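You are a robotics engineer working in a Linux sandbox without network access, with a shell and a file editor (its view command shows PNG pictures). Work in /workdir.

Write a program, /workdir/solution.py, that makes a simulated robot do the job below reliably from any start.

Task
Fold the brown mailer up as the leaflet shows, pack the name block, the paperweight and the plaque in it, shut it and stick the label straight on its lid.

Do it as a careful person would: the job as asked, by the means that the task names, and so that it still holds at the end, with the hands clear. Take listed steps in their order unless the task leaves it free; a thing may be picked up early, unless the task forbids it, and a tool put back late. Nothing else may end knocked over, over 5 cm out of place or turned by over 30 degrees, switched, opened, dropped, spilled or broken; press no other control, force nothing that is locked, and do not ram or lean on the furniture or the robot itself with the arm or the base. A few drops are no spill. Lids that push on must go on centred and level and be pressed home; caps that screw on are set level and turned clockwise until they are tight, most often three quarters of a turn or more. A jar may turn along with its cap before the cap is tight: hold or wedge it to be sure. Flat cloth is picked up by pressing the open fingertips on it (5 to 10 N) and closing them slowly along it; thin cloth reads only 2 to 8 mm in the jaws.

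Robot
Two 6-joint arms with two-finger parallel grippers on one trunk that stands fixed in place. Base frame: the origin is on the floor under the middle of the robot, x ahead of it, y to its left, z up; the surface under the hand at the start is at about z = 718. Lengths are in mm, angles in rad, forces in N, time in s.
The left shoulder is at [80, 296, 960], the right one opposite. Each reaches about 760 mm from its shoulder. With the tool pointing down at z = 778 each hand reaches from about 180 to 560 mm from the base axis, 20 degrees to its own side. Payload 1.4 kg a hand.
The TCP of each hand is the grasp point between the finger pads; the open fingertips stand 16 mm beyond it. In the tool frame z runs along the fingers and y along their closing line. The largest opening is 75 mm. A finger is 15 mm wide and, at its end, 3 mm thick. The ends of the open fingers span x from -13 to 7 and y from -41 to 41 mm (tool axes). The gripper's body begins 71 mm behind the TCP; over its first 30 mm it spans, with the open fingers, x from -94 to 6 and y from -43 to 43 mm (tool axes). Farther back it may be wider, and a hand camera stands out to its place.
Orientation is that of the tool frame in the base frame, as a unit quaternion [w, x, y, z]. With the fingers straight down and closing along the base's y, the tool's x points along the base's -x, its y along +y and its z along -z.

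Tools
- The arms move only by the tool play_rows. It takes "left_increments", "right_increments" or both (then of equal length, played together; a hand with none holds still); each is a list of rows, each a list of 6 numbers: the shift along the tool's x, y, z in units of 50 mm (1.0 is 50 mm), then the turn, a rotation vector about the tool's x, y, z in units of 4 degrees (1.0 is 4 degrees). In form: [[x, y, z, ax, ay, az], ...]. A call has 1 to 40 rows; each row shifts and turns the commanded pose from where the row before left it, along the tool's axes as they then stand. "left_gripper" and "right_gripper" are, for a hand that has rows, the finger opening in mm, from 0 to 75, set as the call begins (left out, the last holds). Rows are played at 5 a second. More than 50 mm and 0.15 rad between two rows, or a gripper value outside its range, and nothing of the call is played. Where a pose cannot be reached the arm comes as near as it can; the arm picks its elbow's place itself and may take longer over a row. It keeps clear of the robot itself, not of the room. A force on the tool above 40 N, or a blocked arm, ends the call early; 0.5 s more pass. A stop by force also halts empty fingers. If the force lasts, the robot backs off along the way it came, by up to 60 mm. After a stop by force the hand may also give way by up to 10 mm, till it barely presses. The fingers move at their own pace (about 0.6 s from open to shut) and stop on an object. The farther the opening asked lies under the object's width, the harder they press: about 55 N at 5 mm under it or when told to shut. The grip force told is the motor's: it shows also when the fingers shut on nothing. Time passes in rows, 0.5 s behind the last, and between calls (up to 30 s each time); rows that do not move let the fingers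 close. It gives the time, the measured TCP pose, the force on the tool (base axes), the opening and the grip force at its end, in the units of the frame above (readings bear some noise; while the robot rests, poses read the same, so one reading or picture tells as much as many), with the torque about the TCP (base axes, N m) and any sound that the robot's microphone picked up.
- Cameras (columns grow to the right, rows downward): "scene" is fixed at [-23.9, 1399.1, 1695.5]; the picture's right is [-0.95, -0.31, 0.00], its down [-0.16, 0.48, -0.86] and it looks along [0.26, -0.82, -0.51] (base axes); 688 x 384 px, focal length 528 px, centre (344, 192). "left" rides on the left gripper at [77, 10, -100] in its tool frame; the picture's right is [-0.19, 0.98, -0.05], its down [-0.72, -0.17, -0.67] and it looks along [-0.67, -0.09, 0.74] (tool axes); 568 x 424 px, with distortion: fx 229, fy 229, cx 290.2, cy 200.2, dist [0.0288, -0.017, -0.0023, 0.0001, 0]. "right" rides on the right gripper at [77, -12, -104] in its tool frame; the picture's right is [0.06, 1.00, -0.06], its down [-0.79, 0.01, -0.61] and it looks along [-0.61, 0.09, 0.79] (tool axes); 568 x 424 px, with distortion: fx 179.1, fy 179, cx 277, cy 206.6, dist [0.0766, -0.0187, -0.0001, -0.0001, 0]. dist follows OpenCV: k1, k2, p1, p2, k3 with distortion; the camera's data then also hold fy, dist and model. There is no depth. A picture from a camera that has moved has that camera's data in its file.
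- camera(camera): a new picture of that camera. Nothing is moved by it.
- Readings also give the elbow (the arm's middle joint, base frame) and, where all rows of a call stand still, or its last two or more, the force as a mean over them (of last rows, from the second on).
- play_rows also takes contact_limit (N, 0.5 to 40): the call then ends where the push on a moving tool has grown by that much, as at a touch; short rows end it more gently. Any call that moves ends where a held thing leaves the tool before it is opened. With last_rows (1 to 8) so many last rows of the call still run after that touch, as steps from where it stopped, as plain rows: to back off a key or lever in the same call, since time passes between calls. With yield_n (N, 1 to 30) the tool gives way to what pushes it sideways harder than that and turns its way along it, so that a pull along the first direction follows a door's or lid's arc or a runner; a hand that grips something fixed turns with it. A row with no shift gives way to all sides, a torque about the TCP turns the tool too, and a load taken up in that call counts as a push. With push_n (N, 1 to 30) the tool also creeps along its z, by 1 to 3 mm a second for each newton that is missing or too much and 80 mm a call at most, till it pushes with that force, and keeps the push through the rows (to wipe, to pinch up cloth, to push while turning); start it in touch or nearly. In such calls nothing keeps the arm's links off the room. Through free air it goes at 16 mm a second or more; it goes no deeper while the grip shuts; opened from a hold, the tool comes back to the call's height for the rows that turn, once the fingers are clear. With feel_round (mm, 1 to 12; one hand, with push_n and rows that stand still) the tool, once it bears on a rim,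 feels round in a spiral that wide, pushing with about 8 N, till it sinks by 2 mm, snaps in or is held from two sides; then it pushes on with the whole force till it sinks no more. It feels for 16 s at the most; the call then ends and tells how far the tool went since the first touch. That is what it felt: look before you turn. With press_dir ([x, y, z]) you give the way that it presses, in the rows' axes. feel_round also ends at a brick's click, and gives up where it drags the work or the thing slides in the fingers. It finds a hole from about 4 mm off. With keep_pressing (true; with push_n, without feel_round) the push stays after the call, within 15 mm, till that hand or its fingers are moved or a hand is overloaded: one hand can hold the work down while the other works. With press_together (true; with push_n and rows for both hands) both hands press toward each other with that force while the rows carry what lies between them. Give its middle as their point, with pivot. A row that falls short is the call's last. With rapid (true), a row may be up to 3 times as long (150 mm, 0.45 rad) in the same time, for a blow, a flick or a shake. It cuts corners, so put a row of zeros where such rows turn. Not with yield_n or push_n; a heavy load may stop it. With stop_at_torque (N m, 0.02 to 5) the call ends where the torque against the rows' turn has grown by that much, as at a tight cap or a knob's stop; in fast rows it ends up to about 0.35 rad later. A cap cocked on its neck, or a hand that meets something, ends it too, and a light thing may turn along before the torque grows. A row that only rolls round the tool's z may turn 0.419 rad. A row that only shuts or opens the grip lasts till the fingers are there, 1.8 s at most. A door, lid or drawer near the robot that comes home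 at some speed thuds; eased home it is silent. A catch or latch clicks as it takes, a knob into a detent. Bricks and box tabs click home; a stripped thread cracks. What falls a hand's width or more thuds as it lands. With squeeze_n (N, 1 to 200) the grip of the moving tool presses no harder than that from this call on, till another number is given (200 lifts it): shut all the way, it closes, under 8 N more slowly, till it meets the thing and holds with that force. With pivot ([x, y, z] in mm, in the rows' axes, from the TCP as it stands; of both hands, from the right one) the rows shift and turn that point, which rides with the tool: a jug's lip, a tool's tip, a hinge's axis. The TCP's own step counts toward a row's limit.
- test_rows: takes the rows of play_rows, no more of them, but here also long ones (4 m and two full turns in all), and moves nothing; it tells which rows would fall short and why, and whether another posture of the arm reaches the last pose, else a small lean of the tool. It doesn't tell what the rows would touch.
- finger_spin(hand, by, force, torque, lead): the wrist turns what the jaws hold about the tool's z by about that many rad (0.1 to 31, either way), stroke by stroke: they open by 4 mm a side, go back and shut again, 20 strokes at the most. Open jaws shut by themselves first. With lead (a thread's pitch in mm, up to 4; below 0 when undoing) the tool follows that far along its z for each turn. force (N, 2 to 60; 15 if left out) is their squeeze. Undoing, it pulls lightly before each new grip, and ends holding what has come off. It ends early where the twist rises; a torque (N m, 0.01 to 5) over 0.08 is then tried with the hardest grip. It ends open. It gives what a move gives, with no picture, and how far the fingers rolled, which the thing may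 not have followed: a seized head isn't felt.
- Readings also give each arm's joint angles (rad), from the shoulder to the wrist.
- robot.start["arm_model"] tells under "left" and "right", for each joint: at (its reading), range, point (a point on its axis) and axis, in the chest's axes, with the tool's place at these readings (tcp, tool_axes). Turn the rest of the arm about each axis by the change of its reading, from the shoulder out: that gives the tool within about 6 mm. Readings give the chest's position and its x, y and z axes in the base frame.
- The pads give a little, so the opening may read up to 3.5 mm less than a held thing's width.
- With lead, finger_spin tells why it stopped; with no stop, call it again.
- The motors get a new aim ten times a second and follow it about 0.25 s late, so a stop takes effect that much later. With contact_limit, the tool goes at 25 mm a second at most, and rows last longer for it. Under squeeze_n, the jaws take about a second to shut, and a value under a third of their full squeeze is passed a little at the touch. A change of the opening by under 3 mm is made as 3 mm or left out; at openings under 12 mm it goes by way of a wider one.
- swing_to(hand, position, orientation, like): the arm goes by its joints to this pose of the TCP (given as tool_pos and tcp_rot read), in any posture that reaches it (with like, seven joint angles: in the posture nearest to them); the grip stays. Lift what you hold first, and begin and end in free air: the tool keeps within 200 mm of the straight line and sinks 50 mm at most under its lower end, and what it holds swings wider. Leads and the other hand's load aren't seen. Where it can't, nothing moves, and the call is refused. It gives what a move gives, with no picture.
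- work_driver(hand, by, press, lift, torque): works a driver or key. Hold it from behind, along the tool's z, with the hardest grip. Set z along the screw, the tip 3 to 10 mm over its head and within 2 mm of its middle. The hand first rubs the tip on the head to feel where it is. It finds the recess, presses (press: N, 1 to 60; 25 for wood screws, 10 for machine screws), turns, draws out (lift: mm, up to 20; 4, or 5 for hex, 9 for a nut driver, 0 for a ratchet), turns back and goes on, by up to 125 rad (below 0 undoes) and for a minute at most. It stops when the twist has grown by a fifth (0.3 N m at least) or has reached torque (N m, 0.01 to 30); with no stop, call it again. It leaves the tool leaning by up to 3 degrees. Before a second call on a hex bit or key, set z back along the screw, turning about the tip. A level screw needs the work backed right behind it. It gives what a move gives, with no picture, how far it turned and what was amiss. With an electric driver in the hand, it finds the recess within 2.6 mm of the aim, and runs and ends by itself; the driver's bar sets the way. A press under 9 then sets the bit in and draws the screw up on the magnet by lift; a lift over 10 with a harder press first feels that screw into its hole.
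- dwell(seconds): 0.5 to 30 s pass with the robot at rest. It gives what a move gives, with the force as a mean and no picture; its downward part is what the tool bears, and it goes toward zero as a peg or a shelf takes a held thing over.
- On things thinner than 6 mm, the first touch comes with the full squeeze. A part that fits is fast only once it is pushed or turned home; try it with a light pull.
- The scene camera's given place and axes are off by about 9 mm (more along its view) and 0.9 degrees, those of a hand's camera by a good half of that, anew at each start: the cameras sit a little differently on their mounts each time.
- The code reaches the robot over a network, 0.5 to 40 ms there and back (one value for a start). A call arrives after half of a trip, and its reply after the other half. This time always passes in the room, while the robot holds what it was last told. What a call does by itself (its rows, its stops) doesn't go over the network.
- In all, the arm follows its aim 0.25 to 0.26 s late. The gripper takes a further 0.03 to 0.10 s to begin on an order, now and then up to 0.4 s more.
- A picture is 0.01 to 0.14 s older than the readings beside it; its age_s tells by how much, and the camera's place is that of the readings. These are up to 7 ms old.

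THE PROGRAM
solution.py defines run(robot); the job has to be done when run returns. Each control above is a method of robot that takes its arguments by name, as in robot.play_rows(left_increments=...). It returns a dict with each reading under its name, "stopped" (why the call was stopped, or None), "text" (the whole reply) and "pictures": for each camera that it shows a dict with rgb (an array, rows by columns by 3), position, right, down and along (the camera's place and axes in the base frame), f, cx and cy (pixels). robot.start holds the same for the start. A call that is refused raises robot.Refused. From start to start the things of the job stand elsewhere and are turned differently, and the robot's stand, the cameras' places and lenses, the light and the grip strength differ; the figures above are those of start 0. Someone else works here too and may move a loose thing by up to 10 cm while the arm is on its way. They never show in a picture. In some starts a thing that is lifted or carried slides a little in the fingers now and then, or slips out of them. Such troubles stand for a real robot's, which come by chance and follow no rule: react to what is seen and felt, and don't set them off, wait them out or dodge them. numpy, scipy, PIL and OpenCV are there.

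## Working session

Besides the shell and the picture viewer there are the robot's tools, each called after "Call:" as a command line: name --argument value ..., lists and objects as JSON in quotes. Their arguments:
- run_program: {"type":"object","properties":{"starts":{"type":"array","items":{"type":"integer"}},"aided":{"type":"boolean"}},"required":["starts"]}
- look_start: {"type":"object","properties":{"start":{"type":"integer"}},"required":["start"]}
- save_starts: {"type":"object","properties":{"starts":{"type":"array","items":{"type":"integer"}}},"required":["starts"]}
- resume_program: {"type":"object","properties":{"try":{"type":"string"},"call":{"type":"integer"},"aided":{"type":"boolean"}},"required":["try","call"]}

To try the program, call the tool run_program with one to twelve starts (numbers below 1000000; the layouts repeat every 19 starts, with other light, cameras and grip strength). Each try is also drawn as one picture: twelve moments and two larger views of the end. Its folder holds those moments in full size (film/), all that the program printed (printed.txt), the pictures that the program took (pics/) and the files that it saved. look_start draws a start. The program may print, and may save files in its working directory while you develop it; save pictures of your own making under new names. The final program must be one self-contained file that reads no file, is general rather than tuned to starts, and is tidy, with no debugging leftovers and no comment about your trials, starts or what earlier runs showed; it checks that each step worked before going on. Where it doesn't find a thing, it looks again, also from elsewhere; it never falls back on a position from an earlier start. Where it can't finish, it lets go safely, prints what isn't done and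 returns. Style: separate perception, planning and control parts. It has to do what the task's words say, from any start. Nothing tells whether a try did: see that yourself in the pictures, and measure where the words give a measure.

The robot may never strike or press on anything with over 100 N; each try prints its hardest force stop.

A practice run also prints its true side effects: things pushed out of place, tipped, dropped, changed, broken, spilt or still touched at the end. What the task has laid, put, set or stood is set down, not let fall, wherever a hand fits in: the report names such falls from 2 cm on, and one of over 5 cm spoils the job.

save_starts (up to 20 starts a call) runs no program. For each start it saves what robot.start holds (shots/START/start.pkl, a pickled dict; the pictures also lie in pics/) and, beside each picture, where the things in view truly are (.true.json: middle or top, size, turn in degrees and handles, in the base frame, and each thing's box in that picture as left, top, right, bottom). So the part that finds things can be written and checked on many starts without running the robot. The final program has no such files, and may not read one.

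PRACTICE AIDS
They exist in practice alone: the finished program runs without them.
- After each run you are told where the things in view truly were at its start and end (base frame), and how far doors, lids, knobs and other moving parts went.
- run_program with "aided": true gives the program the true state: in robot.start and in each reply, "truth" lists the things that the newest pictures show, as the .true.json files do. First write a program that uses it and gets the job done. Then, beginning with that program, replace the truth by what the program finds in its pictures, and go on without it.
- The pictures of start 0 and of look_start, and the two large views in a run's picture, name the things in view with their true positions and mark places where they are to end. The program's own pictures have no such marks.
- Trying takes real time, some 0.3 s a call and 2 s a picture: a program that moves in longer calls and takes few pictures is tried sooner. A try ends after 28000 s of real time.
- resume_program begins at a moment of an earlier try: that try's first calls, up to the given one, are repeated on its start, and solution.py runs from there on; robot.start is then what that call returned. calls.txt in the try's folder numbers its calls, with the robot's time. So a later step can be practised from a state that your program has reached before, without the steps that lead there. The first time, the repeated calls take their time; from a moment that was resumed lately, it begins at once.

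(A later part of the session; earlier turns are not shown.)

```bash
cd /workdir; cat src/job.py src/loads.py tools/devjob.py tools/harness.py tools/viz.py tools/ed.py
```

```text
from planner import *

# ======================================================================================================
# The job
# ======================================================================================================

MOST_TRIES, MOST_TURNS = 5, 16


class Job:
    def __init__(self, robot):
        self.belief = Belief()
        self.scene = Scene(self.belief)
        self.arms = Arms(robot, self.belief, self.scene.obstacles)
        self.eyes = Eyes(self.arms, self.scene)
        self.planner = Planner(self.scene)
        self.peelings, self.steps = {}, job_steps({})
        self.tried = Counter()

    def do(self):
        for hand in HANDS:
            self.arms.synchronise(hand)
        self.eyes.survey()
        self.peelings = self.planner.peelings()
        self.steps = job_steps(self.peelings)
        while self.steps:
            self.complete(self.steps[0])
            del self.steps[0]

    def complete(self, step):
        self.tried.clear()
        trouble = 'it does not stay as it should'
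        for _ in range(MOST_TURNS):
            tries = sum(self.tried[way] for way in step.ways)
            if self.achieved(step, tries):
                return
            if tries == MOST_TRIES:
                break
            try:
                self.advance(step)
            except Setback as setback:
                trouble = setback
                for hand in HANDS:
                    self.arms.synchronise(hand)
                self.eyes.inspect()
        raise Setback(f'could not {step.name}: {trouble}')

    def achieved(self, step, tries):
        if step.subject in HINGES:
            return self.belief.angles[step.subject] >= step.least * (1 - .02 * max(tries - 1, 0))
        return step.subject in self.scene.settled

    def advance(self, step):
        """Does a step, or else the first thing that has to be done before it."""
        way = self.planner.best_way(step.ways, self.tried)
        if way is None:
            self.move_mailer()
        elif not self.clear_for(way, self.belief.state[PLACE][None], step.subject):
            if step.subject in ITEMS:
                self.pack(step)
            else:
                self.tried[way] += 1
                (self.stick_label if step.subject == 'label' else self.fold)(way, step)
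        self.eyes.inspect()

    @contextmanager
    def hands_for(self, way):
        """The hands for a way's roles; at the end they let go and draw back, whatever has happened."""
        hands = [Hand(self.eyes, role.hand, role.mirror, OTHER[role.hand]) for role in way]
        self.arms.park(OTHER[way[-1].hand])
        with ExitStack() as leaving:
            for hand in reversed(hands):
                leaving.callback(hand.leave)
            yield hands

    def fold(self, way, step):
        with self.hands_for(way) as hands:
            for role, hand in zip(way[::-1], hands[::-1]):
                role.act(hand)
        self.belief.expect_folds(step.result)

    def move_mailer(self):
        number, role, path = self.planner.best_handle(self.planner.itinerary(self.steps)[0], self.tried)
        if not self.clear_for([role], path):
            self.tried[number] += 1
            with self.hands_for([role]) as (hand,):
                role.act(hand)
                hand.drag(path)
                self.belief.reset(PLACE, path[-1], (30, 30, 15))

    def clear_for(self, way, path, but=None):
        """Puts the loose things aside that lie in the way. Tells whether there were any."""
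        names = [name for name in self.planner.items_in_the_way(way, path) if name != but]
        if names:
            self.eyes.locate_item(names[0])
            self.put_aside(names[0], self.planner.itinerary(self.steps))
        return bool(names)

    def put_aside(self, wanted, paths, packers=None):
        """Puts an item out of the way; or, if its neighbours leave no room to get at it, one of them."""
        items = self.scene.items
        for name in sorted(items, key=lambda name: norm((items[name] - items[wanted])[:2])):
            plan = self.planner.best_parking(name, packers or [role for role, in packing_step(name).ways], paths)
            if plan:
                putter, old_place, new_place = plan
                self.carry(name, putter, old_place, level(new_place, self.belief.table))
                items[name] = new_place
                return
            packers = None
        raise Setback(f'the {wanted} is out of reach')

    def pack(self, step):
        name, eases = step.subject, self.planner.way_eases(step.ways, self.belief.angles, self.belief.box[None])
        packers = [role for (role,), ease in zip(step.ways, eases) if ease > 0]
        self.eyes.locate_item(name)
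        pick = self.planner.best_pick(name, packers)
        if pick is None:
            return self.put_aside(name, [self.belief.state[PLACE][None]], packers)
        self.tried[pick[:1]] += 1
        self.carry(name, *pick, self.belief.box)
        self.scene.settled.add(name)
        del self.scene.items[name]

    def carry(self, name, putter, place, destination):
        grasp, hand = putter.arguments[0], ItemHand(self.eyes, putter.hand, name, place)
        self.arms.park(OTHER[hand.name])
        try:
            pick_up(hand, grasp)
            self.arms.loads[hand.name] = apply(inv(grasp.key.pose), corners(ITEMS[name].size))
            self.scene.held, hand.origin = name, destination
            putter.act(hand)
        finally:
            self.scene.held = None
            self.arms.loads.clear()
            hand.leave()

    def stick_label(self, way, _):
        pressing, laying = way
        with self.hands_for(way) as (presser, layer):
            self.eyes.locate_label(layer.name)
            self.peelings[layer.name, *laying.arguments[:2]].act(LabelHand(self.eyes, layer.name))
            self.arms.loads[layer.name] = apply(inv(label_key(-27, 0, 0, *laying.arguments[:2]).pose),
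                                                corners(LABEL_SIZE))
            laying.act(layer)
            pressing.act(presser)
            self.arms.loads.clear()
            let_label_go(layer, *laying.arguments)
            layer.leave()
            self.arms.park(layer.name)
            presser.leave()
            smooth_label(presser, *pressing.arguments)
        self.scene.settled.add('label')


def run(robot):
    job = Job(robot)
    try:
        job.do()
    except Setback as setback:
        print(f'Stopped: {setback}. Not done: {", ".join(step.name for step in job.steps)}.')
    for hand in HANDS:
        with suppress(Setback):
            job.arms.park(hand)
from folds import *

# ======================================================================================================
# Control: what a hand does with an item or the label, in that thing's frame or the mailer's
# ======================================================================================================

Grasp = namedtuple('Grasp', 'key width toward')
TIP_HEIGHT = 4
LABEL_SPOT = np.array([20, 0, 54.5])


def item_grasp(name, toward, camera, tilt):
    key = at((0, 0, TIP_HEIGHT + abs(tilt) / 15), across(toward, 0, camera, tilt))
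    return Grasp(key, abs(heading(toward)) @ ITEMS[name].size, toward)


def pick_up(hand, grasp):
    touching = raised(grasp.key, -TIP_HEIGHT)
    hand.reach(raised(grasp.key, 50), min(grasp.width + 28, 75))
    hand.look()
    hand.go(raised(grasp.key, 24))
    hand.look()
    touch(hand, touching, 6)
    hand.expect(hand.miss()[2] < 9, 'a finger came down on something')
    hand.feel_height()
    hand.go(touching, grasp.key)
    hand.grip(200, grasp.width - 8, grasp.width + 5)
    hand.go(raised(grasp.key, 25), step=12)


def set_down(hand, grasp, spot, lean):
    """With a lean, the item comes down on one edge and tips flat as the fingers open."""
    edge = spot + grasp.width / 2 * heading(grasp.toward)
    key = Key(about(edge, heading(grasp.toward + 90), lean) @ shift(*spot) @ grasp.key.pose)
    above = Key(shift(*(64 * Z + lean * heading(grasp.toward) if spot[2] else 25 * Z)) @ key.pose)
    hand.reach(above)
    hand.go(raised(key, 16), step=15)
    touch(hand, key, 4)
    hand.expect(norm(hand.miss()) < 22, 'the thing does not go down')
    hand.go(key)
    hand.release(grasp.width + 12)
    hand.go(above)


def label_key(y, z, slope, swing, camera):
    """A key at the label's near end, with a finger above it and one below."""
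    return at((0, y, z), turn(0, -slope * DEG) @ turn(2, swing * DEG) @ axes(Y, camera * X))


def peel_label(hand, swing, camera, slope):
    key = label_key(-27, -2, slope, swing, camera)
    before = Key(shift(26 * np.tan(swing * DEG), -26, 5) @ key.pose)
    hand.reach(raised(before, 30), 22)
    hand.look()
    hand.go(before, key, step=10, hold=1)
    hand.grip(200, -2, 3)
    hand.go(*(label_key(y, z, slope + z / 6, swing, camera) for y, z in ((-32, 8), (-39, 20), (-44, 40), (-44, 80))),
            step=6)


def on_lid(key):
    return Key(shift(*LABEL_SPOT) @ key.pose)


def lay_label(hand, swing, camera, slope):
    """Sets the label's far end on the lid, and lowers its near end in an arc about that."""
    arc = [on_lid(label_key(39 - 67 * np.cos(angle), 67 * np.sin(angle), slope, swing, camera))
           for angle in np.linspace(slope + 3, 5, 6) * DEG]
    hand.reach(raised(arc[0], 22))
    hand.look()
    hand.go(*arc, step=6, hold=1)


def let_label_go(hand, swing, camera, slope):
    first, *others = (on_lid(label_key(y, z, slope, swing, camera))
                      for y, z in ((-25, 12), (-32, 12), (-46, 15), (-55, 18), (-62, 30)))
    hand.go(first, gap=12, hold=3)
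    hand.go(*others, step=4)


def press_label(hand, R):
    pin(hand, LABEL_SPOT + 22 * Y, R, 7)


def smooth_label(hand, R):
    for y in (0, -27):
        key = at(LABEL_SPOT + y * Y, R)
        hand.go(raised(key, 25))
        touch(hand, key, 7)
        hand.go(key, raised(key, 25))
"""development only: runs the job with logging; AID replaces the inspection's result by the truth"""
import sys; sys.path.insert(0,'/workdir/tools')
from harness import *
from job import *
import traceback
I=lambda p:str(np.round(p).astype(int).tolist()).replace(' ','')
AB={n:''.join(w[0] for w in n.split()) for n in HINGES}
def true_frame(t): return level([*t['centre'][:2],t['yaw']],t['centre'][2])
def main(robot,AID=True,resume=None,until=None,patch=None,most=None):
    spy=Spy(robot); job=Job(spy); b=spy.belief=job.belief; eyes,arms,sc=job.eyes,job.arms,job.scene; D={'G':np.eye(4),'last':{}}; t0=time.time(); out=[]
    def tangles(): return {n:spy.truth[n]['now'] for n in HINGES if n in spy.truth}
    def tbox(): return D['G']@true_frame(spy.truth['brown mailer'])
    def err():
        if 'brown mailer' not in spy.truth: return ''
        e=place_of(inv(tbox())@b.box); a=tangles()
        return f"err{I(np.r_[e,b.box[2,3]-tbox()[2,3]])} "+' '.join(f'{AB[n]}{b.angles[n]-a[n]:+.0f}' for n in a if abs(b.angles[n]-a[n])>4)
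    def state():
        a=tangles() or b.angles; m=spy.truth.get('brown mailer'); o=' '.join(f'{AB[n]}{v:.0f}' for n,v in a.items() if abs(v-D['last'].get(n,0))>1.5); D['last'].update({n:v for n,v in a.items() if abs(v-D['last'].get(n,0))>1.5})
        return (I([*m['centre'][:2],m['yaw']])+(f" tilt{m['tilt']}" if m['tilt'] else '') if m else I(b.state[PLACE]))+' '+o
    def wrapm(obj,name,pre=None,post=None):
        f=getattr(obj,name)
        def g(*a,**k):
            if pre: pre(*a,**k)
            try: r=f(*a,**k)
            except Setback as e:
                if not hasattr(e,'seen'): e.seen=1; spy.log('!!',spy.n,str(e)[:60],'@',' '.join(f'{x.name}:{x.lineno}' for x in traceback.extract_tb(e.__traceback__)[1:] if x.name not in('g','act','go','play'))); out.append(f'!{spy.n} {str(e)[:40]}')
                raise
            if post: post(r,*a,**k)
            return r
        setattr(obj,name,g)
    def tag(t): return lambda *a,**k: setattr(spy,'tag',t+' '+job.steps[0].name)
    def truth_in():
        T=tbox(); b.reset(PLACE,place_of(T),(1.5,1.5,.5))
        for n,v in tangles().items(): b.reset([FOLDS[HINGES.index(n)]],v,1 if abs(v)>1 else .1)
    def inspected(r,*a,**k):
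        e='' if AID else err()
        if AID: truth_in()
        spy.log('  =',spy.n,f"t{spy.r['clock']:.0f}",state(),e)
    def surveyed(r):
        if 'brown mailer' in spy.truth: D['G']=b.box@inv(true_frame(spy.truth['brown mailer']))
        spy.log('survey',spy.n,state(),I(b.state[PLACE]),'feeder',I(sc.feeder),*[n[:3]+I(p)+ierr(n) for n,p in sc.items.items()])
    def ierr(n):
        if n not in spy.truth: return ''
        e=sc.items[n]-place_of(D['G']@true_frame(spy.truth[n])); e[2]=wrap(e[2],180)*(n!='paperweight'); return 'e'+I(e)
    def inbox(n):
        if n not in spy.truth: return ''
        T=inv(true_frame(spy.truth['brown mailer']))@true_frame(spy.truth[n]); return f"{n[:3]}{I(np.r_[T[:3,3],place_of(T)[2],spy.truth[n]['tilt']])}"
    def save(step):
        pickle.dump((b.state,b.covariance,{k:v for k,v in vars(sc).items() if k!='belief'},{k:getattr(arms,k) for k in('command','goal','lag')},len(job.steps),D,spy.truth,spy.n),open(f'at{spy.n}.pkl','wb'))
        spy.log('STEP',20-len(job.steps),step.name,'@',spy.n); out.append(f'{20-len(job.steps)}')
        if until and until in step.name: raise KeyboardInterrupt
    def desc(way): return ' + '.join(f"{r.hand[0]}{r.mirror:+d} {r.action.__name__}{[a for a in r.arguments if np.isscalar(a)]} r{r.risk}" for r in way)
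    wrapm(eyes,'inspect',tag('inspect'),inspected); wrapm(eyes,'survey',tag('survey'),surveyed)
    wrapm(eyes,'glance',tag('glance'),lambda r,h:spy.log('   glance',spy.n,h[0],r,err()))
    wrapm(eyes,'locate_item',tag('item')); wrapm(eyes,'locate_label',tag('label'))
    wrapm(eyes,'spot_item',None,lambda r,n,*a:spy.log('   spot',spy.n,n,r,I(sc.items[n]),ierr(n)))
    wrapm(job,'complete',save); wrapm(job,'advance'); wrapm(job,'fold',lambda w,s:(spy.log('  fold',spy.n,desc(w)),out.append('.')))
    wrapm(job,'stick_label',lambda w,s:spy.log('  label',spy.n,desc(w)))
    wrapm(job,'carry',lambda n,p,pl,d:spy.log('  carry',spy.n,n,p.hand[0],I(pl),'>',I(place_of(d))),lambda r,n,*a:spy.log('   put',spy.n,inbox(n)))
    wrapm(job.planner,'best_handle',None,lambda r,p,t:(spy.log('  move',spy.n,desc([r[1]]),I(r[1].arguments[0]),I(r[2][-1]),f'{len(r[2])}/{len(p)}'),out.append('m')))
    def after(name,kw):
        m=spy.truth.get('brown mailer'); M=inv(tbox()) if m else inv(b.box); a=tangles(); o=''
        for h in HANDS:
            if h+'_increments' in kw:
                r=Reading(spy.r,h); tip=apply(M@b.tool(r),fingertip()); o+=f" {h[0]}{I(tip)} d{I(tip-apply(M@arms.goal[h].pose,fingertip()))} F{I(M[:3,:3]@r.force)} g{r.gap:.0f}"
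        cur={**a,**({'x':m['centre'][0],'y':m['centre'][1],'yaw':m['yaw'],'tilt':m['tilt']} if m else {})}; L=D.setdefault('fine',{})
        ch={n:v for n,v in cur.items() if abs(v-L.get(n,0))>1.5}; L.update(ch)
        print(spy.n,name[:2],o,*[f'{AB.get(n,n)}{v:.0f}' for n,v in ch.items()],file=fine,flush=True)
    fine=open('fine.txt','w'); spy.after=after
    if most:
        import job as J; J.MOST_TRIES=most
    if patch: patch(job,spy,locals())
    try:
        if resume:
            st,cov,scv,av,n,D0,tr,spy.n=pickle.load(open('/workdir/runs/'+resume+'.pkl','rb')); b.state,b.covariance=st,cov; vars(sc).update(scv); vars(arms).update(av); D.update(D0); spy.truth={**tr,**spy.truth}
            job.peelings=job.planner.peelings(); job.steps=job_steps(job.peelings)[-n:]
            while job.steps: job.complete(job.steps[0]); del job.steps[0]
        else: job.do()
        job.steps=[Step('end',*[0]*4)]; out.append('DONE')
    except Setback as e: out.append(f'STOP {e}')
    except KeyboardInterrupt: pass
    except Exception: spy.log(traceback.format_exc()); out.append('CRASH '+traceback.format_exc()[-300:])
    for h in HANDS:
        with suppress(Setback): arms.park(h)
    D['last']={}; end=' '.join([state(),*map(inbox,[*ITEMS,'label'])]); spy.log('END',' '.join(out),end,f"n{spy.n} sim{spy.r['clock']:.0f} real{time.time()-t0:.0f}")
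"""development only: logs calls, saves observations"""
import sys,pickle,os,time,json; sys.path.insert(0,'/workdir/src')
import numpy as np,cv2
np.set_printoptions(precision=1,suppress=True,linewidth=200)
SHORT={'front wall':'front','back wall':'back','lid':'lid','tuck flap':'tuck'}
for a in ('left ','right '):
    for u,w in {'front ear':'front ear','back ear':'back ear','lid wing':'wing','outer wall':'outer','wall top':'top','inner wall':'inner'}.items(): SHORT[a+u]=a+w
def tight(o): return ' '.join(o.replace('. ',' ').replace('.]',']').split()).replace('[ ','[').replace(' ]',']').replace('-0 ','0 ')
class Spy:
    def __init__(s,robot,n=0):
        s.robot=robot; s.start=s.r=robot.start; s.Refused=robot.Refused; s.n=n; s.truth={}; s.fresh={}; s.note(s.r); s.tag=''; s.belief=None; s.f=open('log.txt','w'); os.makedirs('obs',exist_ok=True)
    def log(s,*a): print(tight(' '.join(map(str,a))),file=s.f,flush=True)
    def note(s,r):
        if 'truth' in r: s.fresh={SHORT.get(t['name'][13:],t['name']):t for t in r['truth']}; s.truth.update(s.fresh)
    def __getattr__(s,name):
        def f(**kw):
            s.n+=1; r=getattr(s.robot,name)(**kw); s.note(r)
            if 'clock' in r: s.r={k:v for k,v in r.items() if k not in('pictures','truth','text')}
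            for l in r['text'].split('\n'):
                if not l.startswith(('clock','left_','right_','chest','taken','left joints','right joints','stops so far')): s.log('>',s.n,l[:200])
            if name=='camera':
                h=kw['camera']; p=dict(r['pictures'][h]); p['rgb']=cv2.imencode('.jpg',np.asarray(p['rgb']),[cv2.IMWRITE_JPEG_QUALITY,98,cv2.IMWRITE_JPEG_SAMPLING_FACTOR,0x111111])[1]
                b=s.belief and (s.belief.state,s.belief.covariance)
                pickle.dump((h,p,s.r,b,s.truth,list(s.fresh),s.tag),open('obs/%04d.pkl'%s.n,'wb'))
            elif getattr(s.__dict__.get('after'),'__call__',None): s.after(name,kw)
            return r
        return f
import sys,pickle,glob,time,json; sys.path.insert(0,'/workdir/src')
from belief import *
np.set_printoptions(precision=1,suppress=True,linewidth=200)
def layout(i):
    T={}
    for f in glob.glob(f'/workdir/shots/{i}/**/*.true.json',recursive=True):
        d=json.load(open(f)); d=d if isinstance(d,list) else d.get('things',d)
        for t in d: T[t['name']]=t
    return T
def draw(b,v,k=1.,text='',all=False):
    im=cv2.resize(v.rgb.astype(np.uint8),None,fx=k,fy=k,interpolation=cv2.INTER_CUBIC)
    e=outline(v,b.camera(v),panel_frames(b.box,b.angles))
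    for p,o in zip(e.pixel,e.on_card): 
        x,y=np.round((p+.5)*k-.5).astype(int); im[y:y+2,x:x+2]=(255,0,0) if o else (0,0,255)
    im=np.ascontiguousarray(im[::-1,::-1]); cv2.putText(im,text,(3,16),0,.55,(255,0,0),2); return im
def sheet(ims,cols,name='a'):
    h=max(i.shape[0] for i in ims); w=max(i.shape[1] for i in ims); rows=-(-len(ims)//cols); o=np.zeros((rows*h,cols*w,3),np.uint8)
    for k,i in enumerate(ims): o[k//cols*h:k//cols*h+i.shape[0],k%cols*w:k%cols*w+i.shape[1]]=i
    cv2.imwrite(f'/workdir/v/{name}.png',o[...,::-1])
def load(f):
    h,p,r,st,truth,fresh,tag=pickle.load(open(f,'rb')); p['rgb']=cv2.imdecode(p['rgb'],1); v=View(p,Reading(r,h)); b=Belief()
    if st: b.state,b.covariance=st[0].copy(),st[1].copy()
    v.b,v.truth,v.fresh,v.tag,v.n,v.r=b,truth,fresh,tag,int(f[-8:-4]),r; return v
def obs(run): return sorted(glob.glob(f'/workdir/runs/{run}/obs/*.pkl'))
SURVEYS=[d.split('/')[-1] for d in sorted(glob.glob('/workdir/runs/08[01]_start*'))]
def true_frame(t): return level([*t['centre'][:2],t['yaw']],t['centre'][2])
def gauge(b,truth): return b.box@inv(true_frame(truth['brown mailer']))
def sub(f,a,b,n=1):
    f='/workdir/src/'+f+'.py' if '/' not in f else f
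    s=open(f).read(); assert a in s,(f,a); open(f,'w').write(s.replace(a,b) if n==0 else s.replace(a,b,n))
def between(f,a,b,new):
    """replaces from the start of a up to (not including) b; b None: to the end"""
    f='/workdir/src/'+f+'.py' if '/' not in f else f
    s=open(f).read(); i=s.index(a); j=len(s) if b is None else s.index(b,i+1); open(f,'w').write(s[:i]+new+s[j:])
```

```bash
cd /workdir; cat runs/085_start38/log.txt; ls runs/085_start38 | head -50
```

```text
survey 44 [348,55,-104] [352,54,-104] feeder [564,-170,-114] nam[283,277,147]e[-2,-2,-1] pla[600,269,30]e[0,4,1] pap[507,215,30]e[-4,2,0]
STEP 1 pry the front wall up @ 44
move 44 l-1 pin[16, 75] r7 [176,0] [380,60,-180] 24/24
spot 47 paperweight True [511,214,34] e[0,0,0]
carry 47 paperweight l [511,214,34] > [500,400,0]
spot 49 paperweight True [512,215,123] e[1,1,0]
spot 51 paperweight True [511,215,76] e[0,2,0]
put 63 pap[-375,59,7,-119,0]
= 67 t189 [348,55,-104]
move 67 l-1 pin[16, 75] r7 [176,0] [380,60,-180] 24/24
glance 70 l 53 err[0,0,0,0]
> 72 stopped in row 26 (left hand): the force on the tool passed its limit at 42 N (the readings are from after the stop); the commanded pose is now the measured one
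!! 74 a move ended early (stopped in row 26 (left hand): the force @ advance:57 move_mailer:88 drag:179
= 80 t221 [354,76,-168]
fold 80 l+1 pry_front[0] r0 + r+1 pin[22] r0
glance 84 r 97 err[1,0,0,0]
glance 88 l 78 err[1,0,0,0]
glance 94 l 70 err[1,0,0,0] f-9
= 106 t274 [354,76,-168] f15
STEP 2 fold the back wall @ 106
fold 106 r+1 fold_back[15] r1 + l+1 pin[18] r0
glance 110 l 82 err[0,1,0,0]
glance 114 r 88 err[-1,1,0,0]
= 132 t346 [354,76,-168] b81 l20
STEP 3 fold the front wall @ 132
move 132 l-1 pin[16, 75] r7 [176,0] [420,40,-170] 8/8
glance 135 l 67 err[-1,0,0,0]
= 143 t376 [411,59,-175] b77
fold 143 l+1 fold_front[0] r0 + r+1 pin[18] r0
glance 147 r 64 err[-1,2,0,0]
glance 151 l 80 err[0,2,0,0]
!! 160 no free way for the right hand @ inspect:100 look_at:44 travel:128
!! 164 no free way for the right hand @ inspect:100 look_at:44 travel:128
END 1 m m !74 a move ended early (stopped in row 26 (l 2 3 m !160 no free way for the right hand !164 no free way for the right hand STOP no free way for the right hand [410,57,-175] f84 b75 l20 lfe-13 nam[111,-233,8,143,0] pla[-203,-193,7,24,0] pap[-116,-339,7,-48,0] lab[-126,244,74,57,0] n165 sim440 real564
at106.pkl
at132.pkl
at44.pkl
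calls.txt
film
film.png
fine.txt
log.txt
obs
pics
printed.txt
solution.py
```

```bash
cd /workdir; cat src/arm.py src/route.py; for s in 39 41 42; do echo "== $s"; grep -v '^glance\|^spot\|^put' runs/085_start$s/log.txt | cut -c1-150; done
```

```text
from geometry import *

# ======================================================================================================
# Model of the robot
# ======================================================================================================

HANDS = ('left', 'right')
SIDE = {'left': 1, 'right': -1}
OTHER = {'left': 'right', 'right': 'left'}
SHOULDER = {hand: np.array([60, 300 * SIDE[hand], 960.]) for hand in HANDS}
LIMITS = np.array([[-2.5, -1.535, .28, -1.535, -1.535, -2.059], [2.5, 2.059, 3.05, 1.535, 1.535, 2.059]])
UPPER_ARM, FOREARM, CRANK, WRIST = 264, np.hypot(60, 245), np.arctan2(60, 245), 74
WRIST_TO_TCP = np.array([44, 0, 166.3])
JOINT_LEVER = np.array([450, 450, 350, 250, 200, 130.])
JOINT_STIFFNESS = np.array([290, 280, 225, 13.2, 13.2, 13.2]) * 1e3
JOINT_LAG = np.array([.002, .002, .002, .009, .009, .009])
FINGER_BALLS = np.array([(1, 1.5, 10, 6), (-6, 2, -4, 11), (-4, 5, -24, 11), (-26, 5, -26, 12),
                         (-8, 10, -50, 15), (-40, 10, -52, 17), (-74, 10, -58, 18)])
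HAND_BALLS = np.array([(x, y, -88, 31) for x in (-21, -67) for y in (-20, 20)]
                      + [(-44, 0, -125, 36), (-44, 0, -166, 36), (35, 0, -111, 16), (82, 0, -110, 24)])
TRUNK = [solid(np.eye(4), (-200, -436, 785), (164, 436, 866)),
         solid(np.eye(4), (0, -370, 860), (125, -235, 1000)),
         solid(np.eye(4), (0, 235, 860), (125, 370, 1000))]


def fingertip(offset=0):
    """A point of the fingers' ends, this far along their closing line."""
    return np.array([1, offset, 16.])


def leaning(toward, by, camera):
    """A tool that points down with its camera toward one azimuth, then leans its wrist toward another."""
    return rot(by * DEG * heading(toward + 90)) @ axes(-Z, heading(camera))


def tool_at(point, R, offset=0):
    return frame(R, point - R @ fingertip(offset))


def forward(hand, q):
    """Tool frames, joint places and joint axes for joint angles."""
    base = turn(2, q[..., 0])
    places = [SHOULDER[hand] + reach * base[..., 0] for reach in (0, 20)]
    for length, pitch in ((UPPER_ARM, q[..., 1]), (FOREARM, q[..., 1] + q[..., 2] - CRANK),
                          (WRIST, q[..., 1:4].sum(-1))):
        link = base @ turn(1, pitch)
        places.append(places[-1] + length * link[..., 2])
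    R = link @ turn(0, q[..., 4]) @ turn(2, q[..., 5])
    return (frame(R, places[-1] + R @ WRIST_TO_TCP), np.stack(places + places[-1:], -2),
            np.stack([base[..., 2]] + 3 * [base[..., 1]] + [link[..., 0], R[..., 2]], -2))


def inverse(hand, T):
    """Joint angles for tool frames, and how far they stay from the limits (below 0: out of reach)."""
    wrist = T[..., :3, 3] - T[..., :3, :3] @ WRIST_TO_TCP - SHOULDER[hand]
    azimuth = np.arctan2(wrist[..., 1], wrist[..., 0])
    R = turn(2, -azimuth) @ T[..., :3, :3]
    pitch = np.arctan2(R[..., 0, 2], R[..., 2, 2]) % (2 * np.pi)
    out, up = norm(wrist[..., :2]) - 20 - WRIST * np.sin(pitch), wrist[..., 2] - WRIST * np.cos(pitch)
    stretch = (out ** 2 + up ** 2 - UPPER_ARM ** 2 - FOREARM ** 2) / (2 * UPPER_ARM * FOREARM)
    bend = np.arccos(np.clip(stretch, -1, 1))
    rise = np.arctan2(out, up) - np.arctan2(FOREARM * np.sin(bend), UPPER_ARM + FOREARM * np.cos(bend))
    q = np.stack([azimuth, rise, bend + CRANK, pitch - rise - bend - CRANK,
                  -np.arcsin(np.clip(R[..., 1, 2], -1, 1)), np.arctan2(R[..., 1, 0], R[..., 1, 1])], -1)
    return q, np.minimum(np.minimum(q - LIMITS[0], LIMITS[1] - q).min(-1), 2 * (.99 - stretch))


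def loaded(hand, q, force):
    """The joint angles to ask for, so that the soft arm rests at q and its fingertips exert the force."""
    T, places, joint_axes = forward(hand, q)
    tip = T[..., :3, :3] @ fingertip() + T[..., :3, 3]
    return q + dot(np.cross(joint_axes, tip[..., None, :] - places), force[..., None, :]) / JOINT_STIFFNESS


def balls(hand, q, gap):
    """Centres and radii of balls that cover the fingers, the hand and the forearm."""
    T, places, joint_axes = forward(hand, q)
    finger = FINGER_BALLS + [0, gap / 2, 0, 0]
    tool = np.vstack([finger, finger * [1, -1, 1, 1], HAND_BALLS])
    elbow, knuckle, wrist = (places[..., i, :] for i in (2, 3, 4))
    arm = [wrist - 66 * joint_axes[..., 4, :], (wrist + knuckle) / 2 - 34 * joint_axes[..., 4, :]]
    arm += [knuckle + share * (elbow - knuckle) for share in (0, .25, .5, .75, 1)]
    return (np.concatenate([apply(T, tool[:, :3]), np.stack(arm, -2)], -2),
            np.r_[tool[:, 3], 37, 28, 48, 36, 36, 45, 55])


class Reading:
    """What the motors of one arm tell."""

    def __init__(self, reply, hand):
        w, *xyz = reply[hand + '_tcp_rot']
        self.hand = hand
        self.pose = frame(Rotation.from_quat([*xyz, w]).as_matrix(), reply[hand + '_tool_pos'])
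        self.joints = inverse(hand, self.pose)[0]
        self.gap = reply[hand + '_finger_gap']
        self.force = np.array(reply[hand + '_ft_force'])
from things import *

# ======================================================================================================
# Planning: ways for one arm
# ======================================================================================================


def joint_distance(a, b):
    return norm((a - b) * JOINT_LEVER)


def resample(points, lengths, step):
    """Evenly spaced points along a path whose legs have these lengths."""
    along = np.r_[0, np.cumsum(lengths)]
    stops = np.linspace(0, along[-1], int(along[-1] / step) + 2)
    return np.stack([np.interp(stops, along, column) for column in np.transpose(points)], 1)


def find_route(start, goal, room, berth):
    """Joint angles from start to goal that keep room(q) at the berth, by growing two random trees."""
    random = np.random.default_rng(0)
    at_start, at_goal = room(np.array([start, goal])) - 2

    def roomy(q):
        near_ends = np.minimum(at_start + joint_distance(q, start) / 10, at_goal + joint_distance(q, goal) / 10)
        return (room(q) >= np.minimum(berth, near_ends)).all()

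    def free(a, b):
        q = np.linspace(a, b, int(joint_distance(a, b) / 10) + 2)
        return roomy(q[::5]) and roomy(q)

    def nearest(branches, q):
        return branches[joint_distance(np.array([branch[-1] for branch in branches]), q).argmin()]

    def shortened(path):
        for _ in range(40):
            i, j = np.sort(random.choice(len(path) - 1, 2, replace=False))
            a, b = (path[k] + random.random() * (path[k + 1] - path[k]) for k in (i, j))
            if free(a, b):
                path = path[:i + 1] + [a, b] + path[j + 1:]

    if free(start, goal):
        return np.array([start, goal])
    trees = [[start]], [[goal]]
    for i in range(1500):
        aim = start + random.random() * (goal - start) + random.normal(size=6) * (60 + i / 2) / JOINT_LEVER
        aim = np.clip(aim, LIMITS[0] + .08, LIMITS[1] - .08)
        branch = nearest(trees[i % 2], aim)
        q = branch[-1] + (aim - branch[-1]) * min(1, 100 / joint_distance(aim, branch[-1]))
        if free(branch[-1], q):
            trees[i % 2].append(branch + [q])
            other = nearest(trees[1 - i % 2], q)
            if free(q, other[-1]):
                return shortened((branch + [q] + other[::-1])[::-1 if i % 2 else 1])
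    return None
== 39
survey 44 [268,51,-99] [263,51,-98] feeder [352,-406,-87] nam[259,327,54]e[4,1,-6] pla[349,287,135]e[2,-4,-2] pap[451,191,33]e[-4,-2,0]
STEP 1 pry the front wall up @ 44
move 44 l+1 pin[16, 75] r7 [115,0] [360,-40,0] 36/36
carry 47 paperweight l [455,191,72] > [450,425,0]
= 67 t183 [268,51,-99]
move 67 l+1 pin[16, 75] r7 [115,0] [360,-40,-10] 31/31
> 71 left hand out of reach, approached as far as the arm can: row 9 (row 9: the arm would meet the robot's body; short by 5.0 mm and 0.017 rad)
!! 73 a move ended early (out of reach) @ advance:57 move_mailer:87 pin:55 touch:47
= 79 t208 [268,55,-99]
move 79 l+1 pin[16, 75] r3 [115,0] [350,-30,-15] 29/31
> 83 left hand out of reach, approached as far as the arm can: row 1 (row 1: the arm would meet the robot's body; short by 16.0 mm and 0.017 rad)
!! 85 a move ended early (out of reach) @ advance:57 move_mailer:87 pin:55 touch:47
= 91 t232 [268,55,-99]
move 91 l-1 pin[16, 75] r2 [0,236] [360,-40,-10] 31/31
= 102 t268 [259,26,-47]
move 102 l+1 pin[16, 75] r7 [176,0] [360,-40,0] 19/19
= 113 t296 [353,-37,-10]
fold 113 r-1 pry_front[0] r0 + l-1 pin[22] r0
!! 129 the finger slipped off the edge @ fold:79 pry_front:115 pry:109 expect:195
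= 135 t333 [353,-37,-10] f7
fold 135 r-1 pry_front[0] r0 + l-1 pin[22] r1
> 140 left hand out of reach, approached as far as the arm can: row 9 (row 9: the arm would meet the robot's body; short by 11.0 mm and 0.035 rad)
> 142 left hand out of reach, approached as far as the arm can: row 1 (row 1: the arm would meet the robot's body; short by 5.0 mm and 0.0 rad)
!! 142 a move ended early (out of reach) @ fold:77 __exit__:162 hands_for:71 __exit__:619 __exit__:604 _exit_wrapper:482 leave:204
= 148 t355 [356,-25,-13]
fold 148 r-1 pry_front[0] r0 + l-1 pin[22] r0
= 168 t392 [356,-25,-13] f25
STEP 2 fold the back wall @ 168
fold 168 l-1 fold_back[0] r0 + r-1 pin[18] r0
= 194 t463 [355,-29,-12] f24 b83 l23
STEP 3 fold the front wall @ 194
move 194 l+1 pin[16, 75] r7 [176,0] [360,-20,-10] 3/3
= 205 t496 [352,-21,-7]
move 205 r+1 pin[16, 75] r7 [176,0] [360,-40,0] 4/4
= 216 t528 [354,-31,0] b78
move 216 l+1 pin[16, 75] r7 [115,0] [360,-40,0] 3/3
= 227 t560 [368,-34,2] b72
fold 227 r-1 fold_front[0] r0 + l-1 pin[18] r0
= 246 t611 [364,-23,-3] f83
STEP 4 fold the right front ear @ 246
move 246 l-1 grip_wall[0] r0 [30,-57,27] [420,40,-80] 26/26
= 261 t647 [423,37,-82] f81 b71
fold 261 r+1 fold_ear['front'] r0 + l-1 pin[10, 50] r0
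> 266 the left forearm leant on something, up to 5 N
> 267 the left forearm leant on something, up to 4 N
> 268 the left forearm leant on something, up to 4 N
= 280 t693 [423,37,-82] f77 b51 l39 rfe91
STEP 5 fold the right back ear @ 280
fold 280 r+1 fold_ear['back'] r0 + l-1 pin[10, 50] r0
= 299 t739 [423,36,-82] b56 l31 rbe84
STEP 6 fold the left front ear @ 299
fold 299 l-1 fold_ear['front'] r0 + r+1 pin[10, 50] r0
= 318 t786 [423,37,-82] lfe90
STEP 7 fold the left back ear @ 318
fold 318 l-1 fold_ear['back'] r0 + r+1 pin[10, 50] r0
= 337 t835 [423,36,-81] lbe88
STEP 8 roll the right side in @ 337
fold 337 r+1 fold_side[0, 50, 28] r0 + l-1 grip_ears[35] r0
!! 362 the finger slipped off the edge @ fold:79 fold_side:187 raise_side:172 pry:109 expect:195
= 368 t891 [433,27,-87] f83 b66 l33
fold 368 r+1 fold_side[0, 44, 28] r1 + l-1 grip_ears[35] r0
> 392 the left forearm leant on something, up to 4 N
= 409 t960 [430,22,-90] b59 rw21 lfe84 lbe75
fold 409 r+1 fold_side[0, 38, 28] r2 + l-1 grip_ears[35] r0
!! 418 the fingers missed their hold @ fold:79 grip_ears:77 grip:167 expect:195
= 424 t988 [453,23,-98] b57 lfe90
!! 424 could not roll the right side in: the fingers missed their h @ complete:46
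END 1 m m !73 a move ended early (out of reach) m !85 a move ended early (out of reach) m m !129 the finger slipped off the edge !142 a move ended ear
== 41
survey 44 [435,-40,-28] [442,-39,-28] feeder [476,-302,-66] nam[381,213,96]e[1,-2,1] pla[512,346,171]e[3,-2,5] pap[597,317,-6]e[-5,-1,0]
STEP 1 pry the front wall up @ 44
fold 44 r-1 pry_front[0] r0 + l-1 pin[22] r0
!! 60 the finger slipped off the edge @ fold:79 pry_front:115 pry:109 expect:195
= 66 t164 [435,-40,-28]
fold 66 r-1 pry_front[0] r0 + l-1 pin[22] r1
= 92 t212 [436,-41,-27] f26
STEP 2 fold the back wall @ 92
fold 92 l-1 fold_back[30] r2 + r-1 pin[18] r0
!! 108 the finger slipped off the edge @ fold:79 fold_back:138 pry:109 expect:195
= 114 t258 [436,-41,-27] f24
fold 114 l-1 fold_back[30] r2 + r-1 pin[18] r1
!! 130 the finger slipped off the edge @ fold:79 fold_back:138 pry:109 expect:195
= 136 t303 [410,-62,-27]
fold 136 l-1 fold_back[30] r2 + r-1 pin[18] r0
!! 152 the finger slipped off the edge @ fold:79 fold_back:138 pry:109 expect:195
= 158 t349 [411,-61,-27]
!! 158 could not fold the back wall: the finger slipped off the edg @ complete:46
END 1 !60 the finger slipped off the edge 2 !108 the finger slipped off the edge !130 the finger slipped off the edge !152 the finger slipped off the 
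== 42
survey 44 [338,125,-86] [342,126,-85] feeder [516,-122,-102] nam[283,357,6]e[-2,-3,4] pla[637,375,108]e[-2,-6,4] pap[488,405,21]e[-3,-6,0]
STEP 1 pry the front wall up @ 44
move 44 l+1 pin[16, 75] r7 [176,0] [400,100,-10] 24/24
> 49 stopped in row 23 (left hand): the force on the tool passed its limit at 40 N (the readings are from after the stop); the commanded pose is now t
!! 51 a move ended early (stopped in row 23 (left hand): the force @ advance:57 move_mailer:88 drag:179
= 57 t172 [355,114,-56]
fold 57 r+1 pry_front[0] r0 + l+1 pin[22] r0
= 83 t229 [355,114,-56] f25
STEP 2 fold the back wall @ 83
move 83 l+1 pin[16, 75] r3 [115,0] [400,100,-10] 16/16
= 94 t260 [395,101,-16]
carry 97 paperweight l [492,411,66] > [500,550,120]
!! 101 the paperweight has moved @ carry:128 pick_up:20 look:219 expect:195
= 107 t293 [395,101,-16]
fold 107 l-1 fold_back[15] r1 + r-1 pin[18] r0
= 133 t363 [395,100,-16] f23 b84 l20
STEP 3 fold the front wall @ 133
fold 133 r-1 fold_front[0] r0 + l-1 pin[18] r0
> 138 stopped in row 3 (left hand): the force on the tool passed its limit at 44 N (the readings are from after the stop); the commanded pose is now t
!! 140 a move ended early (stopped in row 3 (left hand): the force @ fold:79 pin:55 touch:47
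= 146 t390 [362,67,-8] f17 b81 l25
fold 146 r-1 fold_front[0] r0 + l-1 pin[18] r0
> 151 stopped in row 3 (left hand): the force on the tool passed its limit at 42 N (the readings are from after the stop); the commanded pose is now t
!! 153 a move ended early (stopped in row 3 (left hand): the force @ fold:79 pin:55 touch:47
= 159 t418 [335,27,1] f14 b76
move 159 l+1 pin[16, 75] r7 [176,0] [380,80,0] 7/7
= 170 t455 [365,62,6] l23
fold 170 r-1 fold_front[15] r1 + l-1 pin[18] r0
= 189 t509 [294,208,6] b89 l42
!! 189 could not fold the front wall: a move ended early (stopped i @ complete:46
END 1 m !51 a move ended early (stopped in row 23 (l 2 m !101 the paperweight has moved 3 !140 a move ended early (stopped in row 3 (le !153 a move en
```

```bash
cd /workdir; for s in 43 45 46 48; do echo "== $s"; grep -v '^glance\|^spot\|^put\|^END' runs/085_start$s/log.txt | cut -c1-130; done
```

```text
== 43
survey 44 [424,35,-129] [430,31,-129] feeder [504,-354,-90] nam[557,253,165]e[1,-2,12] pla[664,194,30]e[-1,-3,-19] pap[456,258,-9]
STEP 1 pry the front wall up @ 44
fold 44 l+1 pry_front[0] r0 + r+1 pin[22] r1
!! 65 the finger slipped off the edge @ fold:79 pry_front:116 pry:109 expect:195
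= 71 t169 [425,34,-129] f21
STEP 2 fold the back wall @ 71
move 71 r+1 pin[16, 75] r6 [0,236] [380,100,-180] 18/18
= 82 t234 [381,95,-175]
fold 82 r+1 fold_back[30] r2 + l+1 pin[18] r0
= 108 t305 [382,96,-175]
fold 108 r+1 fold_back[30] r2 + l+1 pin[18] r1
!! 124 the finger slipped off the edge @ fold:79 fold_back:138 pry:109 expect:195
= 130 t350 [369,133,-175]
fold 130 r+1 fold_back[15] r1 + l+1 pin[18] r0
= 156 t419 [370,134,-175] b81 l19
STEP 3 fold the front wall @ 156
fold 156 l+1 fold_front[0] r0 + r+1 pin[18] r0
= 175 t472 [368,131,-173] f84 b72 lfe-13
STEP 4 fold the right front ear @ 175
move 175 l+1 grip_wall[0] r0 [30,-57,27] [408,30,-108] 23/29
carry 178 paperweight l [458,261,309] > [550,400,0]
= 198 t523 [368,131,-173] lfe-1
move 198 l+1 grip_wall[0] r0 [30,-57,27] [391,80,-105] 23/28
= 213 t559 [384,86,-105] f80
move 213 l-1 grip_wall[0] r0 [30,-58,27] [420,80,-90] 7/7
= 228 t590 [414,84,-90] f77
fold 228 r+1 fold_ear['front'] r0 + l-1 pin[10, 50] r0
> 233 the left forearm leant on something, up to 6 N
= 247 t638 [414,83,-90] b44 l41 rfe93
STEP 5 fold the right back ear @ 247
fold 247 r+1 fold_ear['back'] r0 + l-1 pin[10, 50] r0
= 266 t683 [414,83,-90] b50 l36 rbe86
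STEP 6 fold the left front ear @ 266
fold 266 l-1 fold_ear['front'] r0 + r+1 pin[10, 50] r0
= 285 t727 [414,84,-90] lfe88
STEP 7 fold the left back ear @ 285
carry 288 name block l [555,256,333] > [400,450,0]
= 309 t777 [414,84,-90]
fold 309 l-1 fold_ear['back'] r0 + r+1 pin[10, 50] r0
= 328 t823 [414,84,-90] b54 lbe84
STEP 8 roll the right side in @ 328
fold 328 r+1 fold_side[0, 50, 28] r0 + l-1 grip_ears[35] r0
= 369 t895 [414,86,-87] f84 b60 l38 lbe72
fold 369 r+1 fold_side[0, 44, 28] r1 + l-1 grip_ears[35] r0
> 395 stopped in row 2 (right hand): the held thing left the tool; the commanded pose is now the measured one
> 401 stopped in row 3 (right hand): the held thing left the tool; the commanded pose is now the measured one
= 414 t972 [439,82,-87] b62 l35 ro50 rt31 ri64 lbe84
fold 414 r+1 fold_side[0, 44, 28] r1 + l-1 grip_ears[25] r1
> 434 stopped in row 2 (right hand): the force on the tool passed its limit at 40 N (the readings are from after the stop); the co
!! 439 a move ended early (stopped in row 2 (right hand): the force @ fold:79 fold_side:192
= 445 t1030 [470,73,-84] b60 rbe75 ro41
!! 445 could not roll the right side in: a move ended early (stoppe @ complete:46
== 45
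survey 44 [394,45,-142] [395,39,-142] feeder [488,-302,-90] nam[312,242,93]e[0,-3,1] pla[488,415,48]e[0,-1,3] pap[392,338,3]e[-3,-
STEP 1 pry the front wall up @ 44
fold 44 l+1 pry_front[0] r0 + r+1 pin[22] r0
!! 59 the finger slipped off the edge @ fold:79 pry_front:115 pry:109 expect:195
= 65 t156 [394,45,-142]
fold 65 l+1 pry_front[0] r0 + r+1 pin[22] r1
!! 81 the finger slipped off the edge @ fold:79 pry_front:115 pry:109 expect:195
= 87 t200 [394,45,-142] f3
fold 87 l-1 pry_front[0] r0 + r-1 pin[22] r1
= 113 t258 [394,45,-142] f25
STEP 2 fold the back wall @ 113
move 113 l-1 pin[16, 75] r7 [176,0] [360,0,-180] 14/14
= 124 t314 [376,18,-166]
move 124 r-1 pin[16, 75] r7 [176,0] [360,0,-180] 6/6
= 135 t350 [364,9,-179]
fold 135 r+1 fold_back[15] r1 + l+1 pin[18] r0
= 161 t419 [364,9,-179] f23 b81 l20
STEP 3 fold the front wall @ 161
fold 161 l+1 fold_front[0] r0 + r+1 pin[18] r0
= 180 t470 [360,-49,-169] tilt1 b70 l22
fold 180 l+1 fold_front[0] r0 + r+1 pin[18] r0
= 199 t520 [361,-49,-168] f84
STEP 4 fold the right front ear @ 199
move 199 r+1 grip_wall[0] r0 [30,-56,27] [420,80,-90] 28/28
= 214 t556 [420,82,-90] f81
fold 214 r+1 fold_ear['front'] r0 + l-1 pin[10, 50] r0
> 219 the left forearm leant on something, up to 7 N
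> 220 the left forearm leant on something, up to 4 N
> 221 the left forearm leant on something, up to 5 N
> 223 the left forearm leant on something, up to 7 N
= 233 t603 [430,83,-93] f76 b52 l37 rfe-19
fold 233 r+1 fold_ear['front'] r0 + l-1 pin[10, 50] r1
= 252 t650 [430,83,-93] l35
fold 252 r+1 fold_ear['front'] r1 + l-1 pin[10, 50] r0
= 271 t694 [430,82,-93]
!! 271 could not fold the right front ear: it does not stay as it s @ complete:46
== 46
survey 44 [458,58,168] [449,63,169] feeder [540,-254,-78] nam[256,303,60]e[2,-1,-6] pla[467,277,6]e[1,-3,-4] pap[349,421,18]e[3,-5
STEP 1 pry the front wall up @ 44
fold 44 l+1 pry_front[0] r0 + r+1 pin[22] r0
= 69 t164 [458,58,168] f24
STEP 2 fold the back wall @ 69
fold 69 r+1 fold_back[15] r1 + l+1 pin[18] r0
= 95 t236 [458,61,169]
fold 95 r+1 fold_back[15] r1 + l+1 pin[18] r1
= 121 t306 [454,94,168]
fold 121 r+1 fold_back[0] r0 + l+1 pin[18] r0
= 147 t378 [453,96,169] b82 l24 t-2
STEP 3 fold the front wall @ 147
fold 147 l+1 fold_front[0] r0 + r+1 pin[18] r0
= 166 t434 [431,49,-165] tilt5 f84 b69 rfe-5 lfe-17
STEP 4 fold the right front ear @ 166
move 166 r+1 grip_wall[0] r1 [30,-56,27] [380,80,-90] 25/25
carry 169 plaque l [469,281,10] > [500,425,0]
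= 190 t512 [431,50,-165] b71 lfe-5
move 190 r+1 grip_wall[0] r1 [30,-56,27] [400,100,-90] 24/24
= 205 t548 [408,94,-91] f81
fold 205 r+1 fold_ear['front'] r0 + l-1 pin[10, 50] r0
> 210 the left forearm leant on something, up to 6 N
> 219 the left forearm leant on something, up to 5 N
> 220 the left forearm leant on something, up to 4 N
= 224 t594 [408,90,-91] b49 l43 rfe88
STEP 5 fold the right back ear @ 224
fold 224 r+1 fold_ear['back'] r0 + l-1 pin[10, 50] r0
> 229 the left forearm leant on something, up to 4 N
> 230 the left forearm leant on something, up to 4 N
= 243 t641 [406,90,-91] b37 l41
fold 243 r+1 fold_ear['back'] r1 + l-1 pin[10, 50] r0
= 262 t684 [407,90,-91] b43 rbe85
STEP 6 fold the left front ear @ 262
fold 262 l-1 fold_ear['front'] r0 + r+1 pin[10, 50] r0
= 281 t728 [407,92,-91] f78 lfe93
STEP 7 fold the left back ear @ 281
fold 281 l-1 fold_ear['back'] r0 + r+1 pin[10, 50] r0
= 300 t773 [407,93,-91] b49 lbe86
STEP 8 roll the right side in @ 300
fold 300 r+1 fold_side[0, 50, 28] r0 + l-1 grip_ears[35] r0
= 341 t844 [408,95,-91] f85 b53 rt5 lfe91
fold 341 r+1 fold_side[15, 50, 28] r1 + l-1 grip_ears[35] r0
> 367 stopped in row 2 (right hand): the force on the tool passed its limit at 49 N (the readings are from after the stop); the co
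!! 372 a move ended early (stopped in row 2 (right hand): the force @ fold:79 fold_side:192
= 378 t909 [418,87,-91] l39 ro48 rt20 ri52 lfe88
fold 378 r+1 fold_side[15, 50, 28] r1 + l-1 grip_ears[25] r1
= 414 t974 [415,84,-92] b58 ro38 rt18 ri49 lfe76 lbe74
!! 414 could not roll the right side in: a move ended early (stoppe @ complete:46
== 48
survey 44 [321,-77,-104] [319,-81,-104] feeder [228,-474,-108] nam[331,162,135]e[1,-5,-10] pla[448,135,39]e[-2,-3,-13] pap[579,-41
STEP 1 pry the front wall up @ 44
move 44 r-1 pin[16, 75] r7 [176,0] [380,0,-180] 28/28
carry 47 plaque l [451,136,52] > [500,325,0]
= 68 t177 [321,-77,-104]
move 68 r-1 pin[16, 75] r7 [176,0] [380,40,-180] 27/27
carry 71 name block l [324,168,324] > [625,275,0]
!! 78 the name block has gone @ carry:128 pick_up:22 look:216 expect:195
= 84 t204 [321,-77,-104]
move 84 r-1 pin[16, 75] r7 [176,0] [380,40,-180] 27/27
carry 87 name block l [325,169,324] > [625,275,0]
= 108 t250 [321,-77,-104]
move 108 r-1 pin[16, 75] r7 [176,0] [375,55,-177] 27/28
= 119 t290 [376,51,-171]
fold 119 l+1 pry_front[0] r0 + r+1 pin[22] r0
= 145 t343 [376,51,-172] f24
STEP 2 fold the back wall @ 145
fold 145 r+1 fold_back[15] r1 + l+1 pin[18] r0
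= 171 t412 [376,52,-171]
fold 171 r+1 fold_back[30] r2 + l+1 pin[18] r0
= 197 t483 [376,53,-171]
fold 197 r+1 fold_back[15] r1 + l+1 pin[18] r1
> 212 stopped in row 3 (left hand): the force on the tool passed its limit at 40 N (the readings are from after the stop); the com
!! 216 a move ended early (stopped in row 3 (left hand): the force @ fold:79 fold_back:147
= 222 t534 [380,48,-176]
!! 222 could not fold the back wall: a move ended early (stopped in @ complete:46
```

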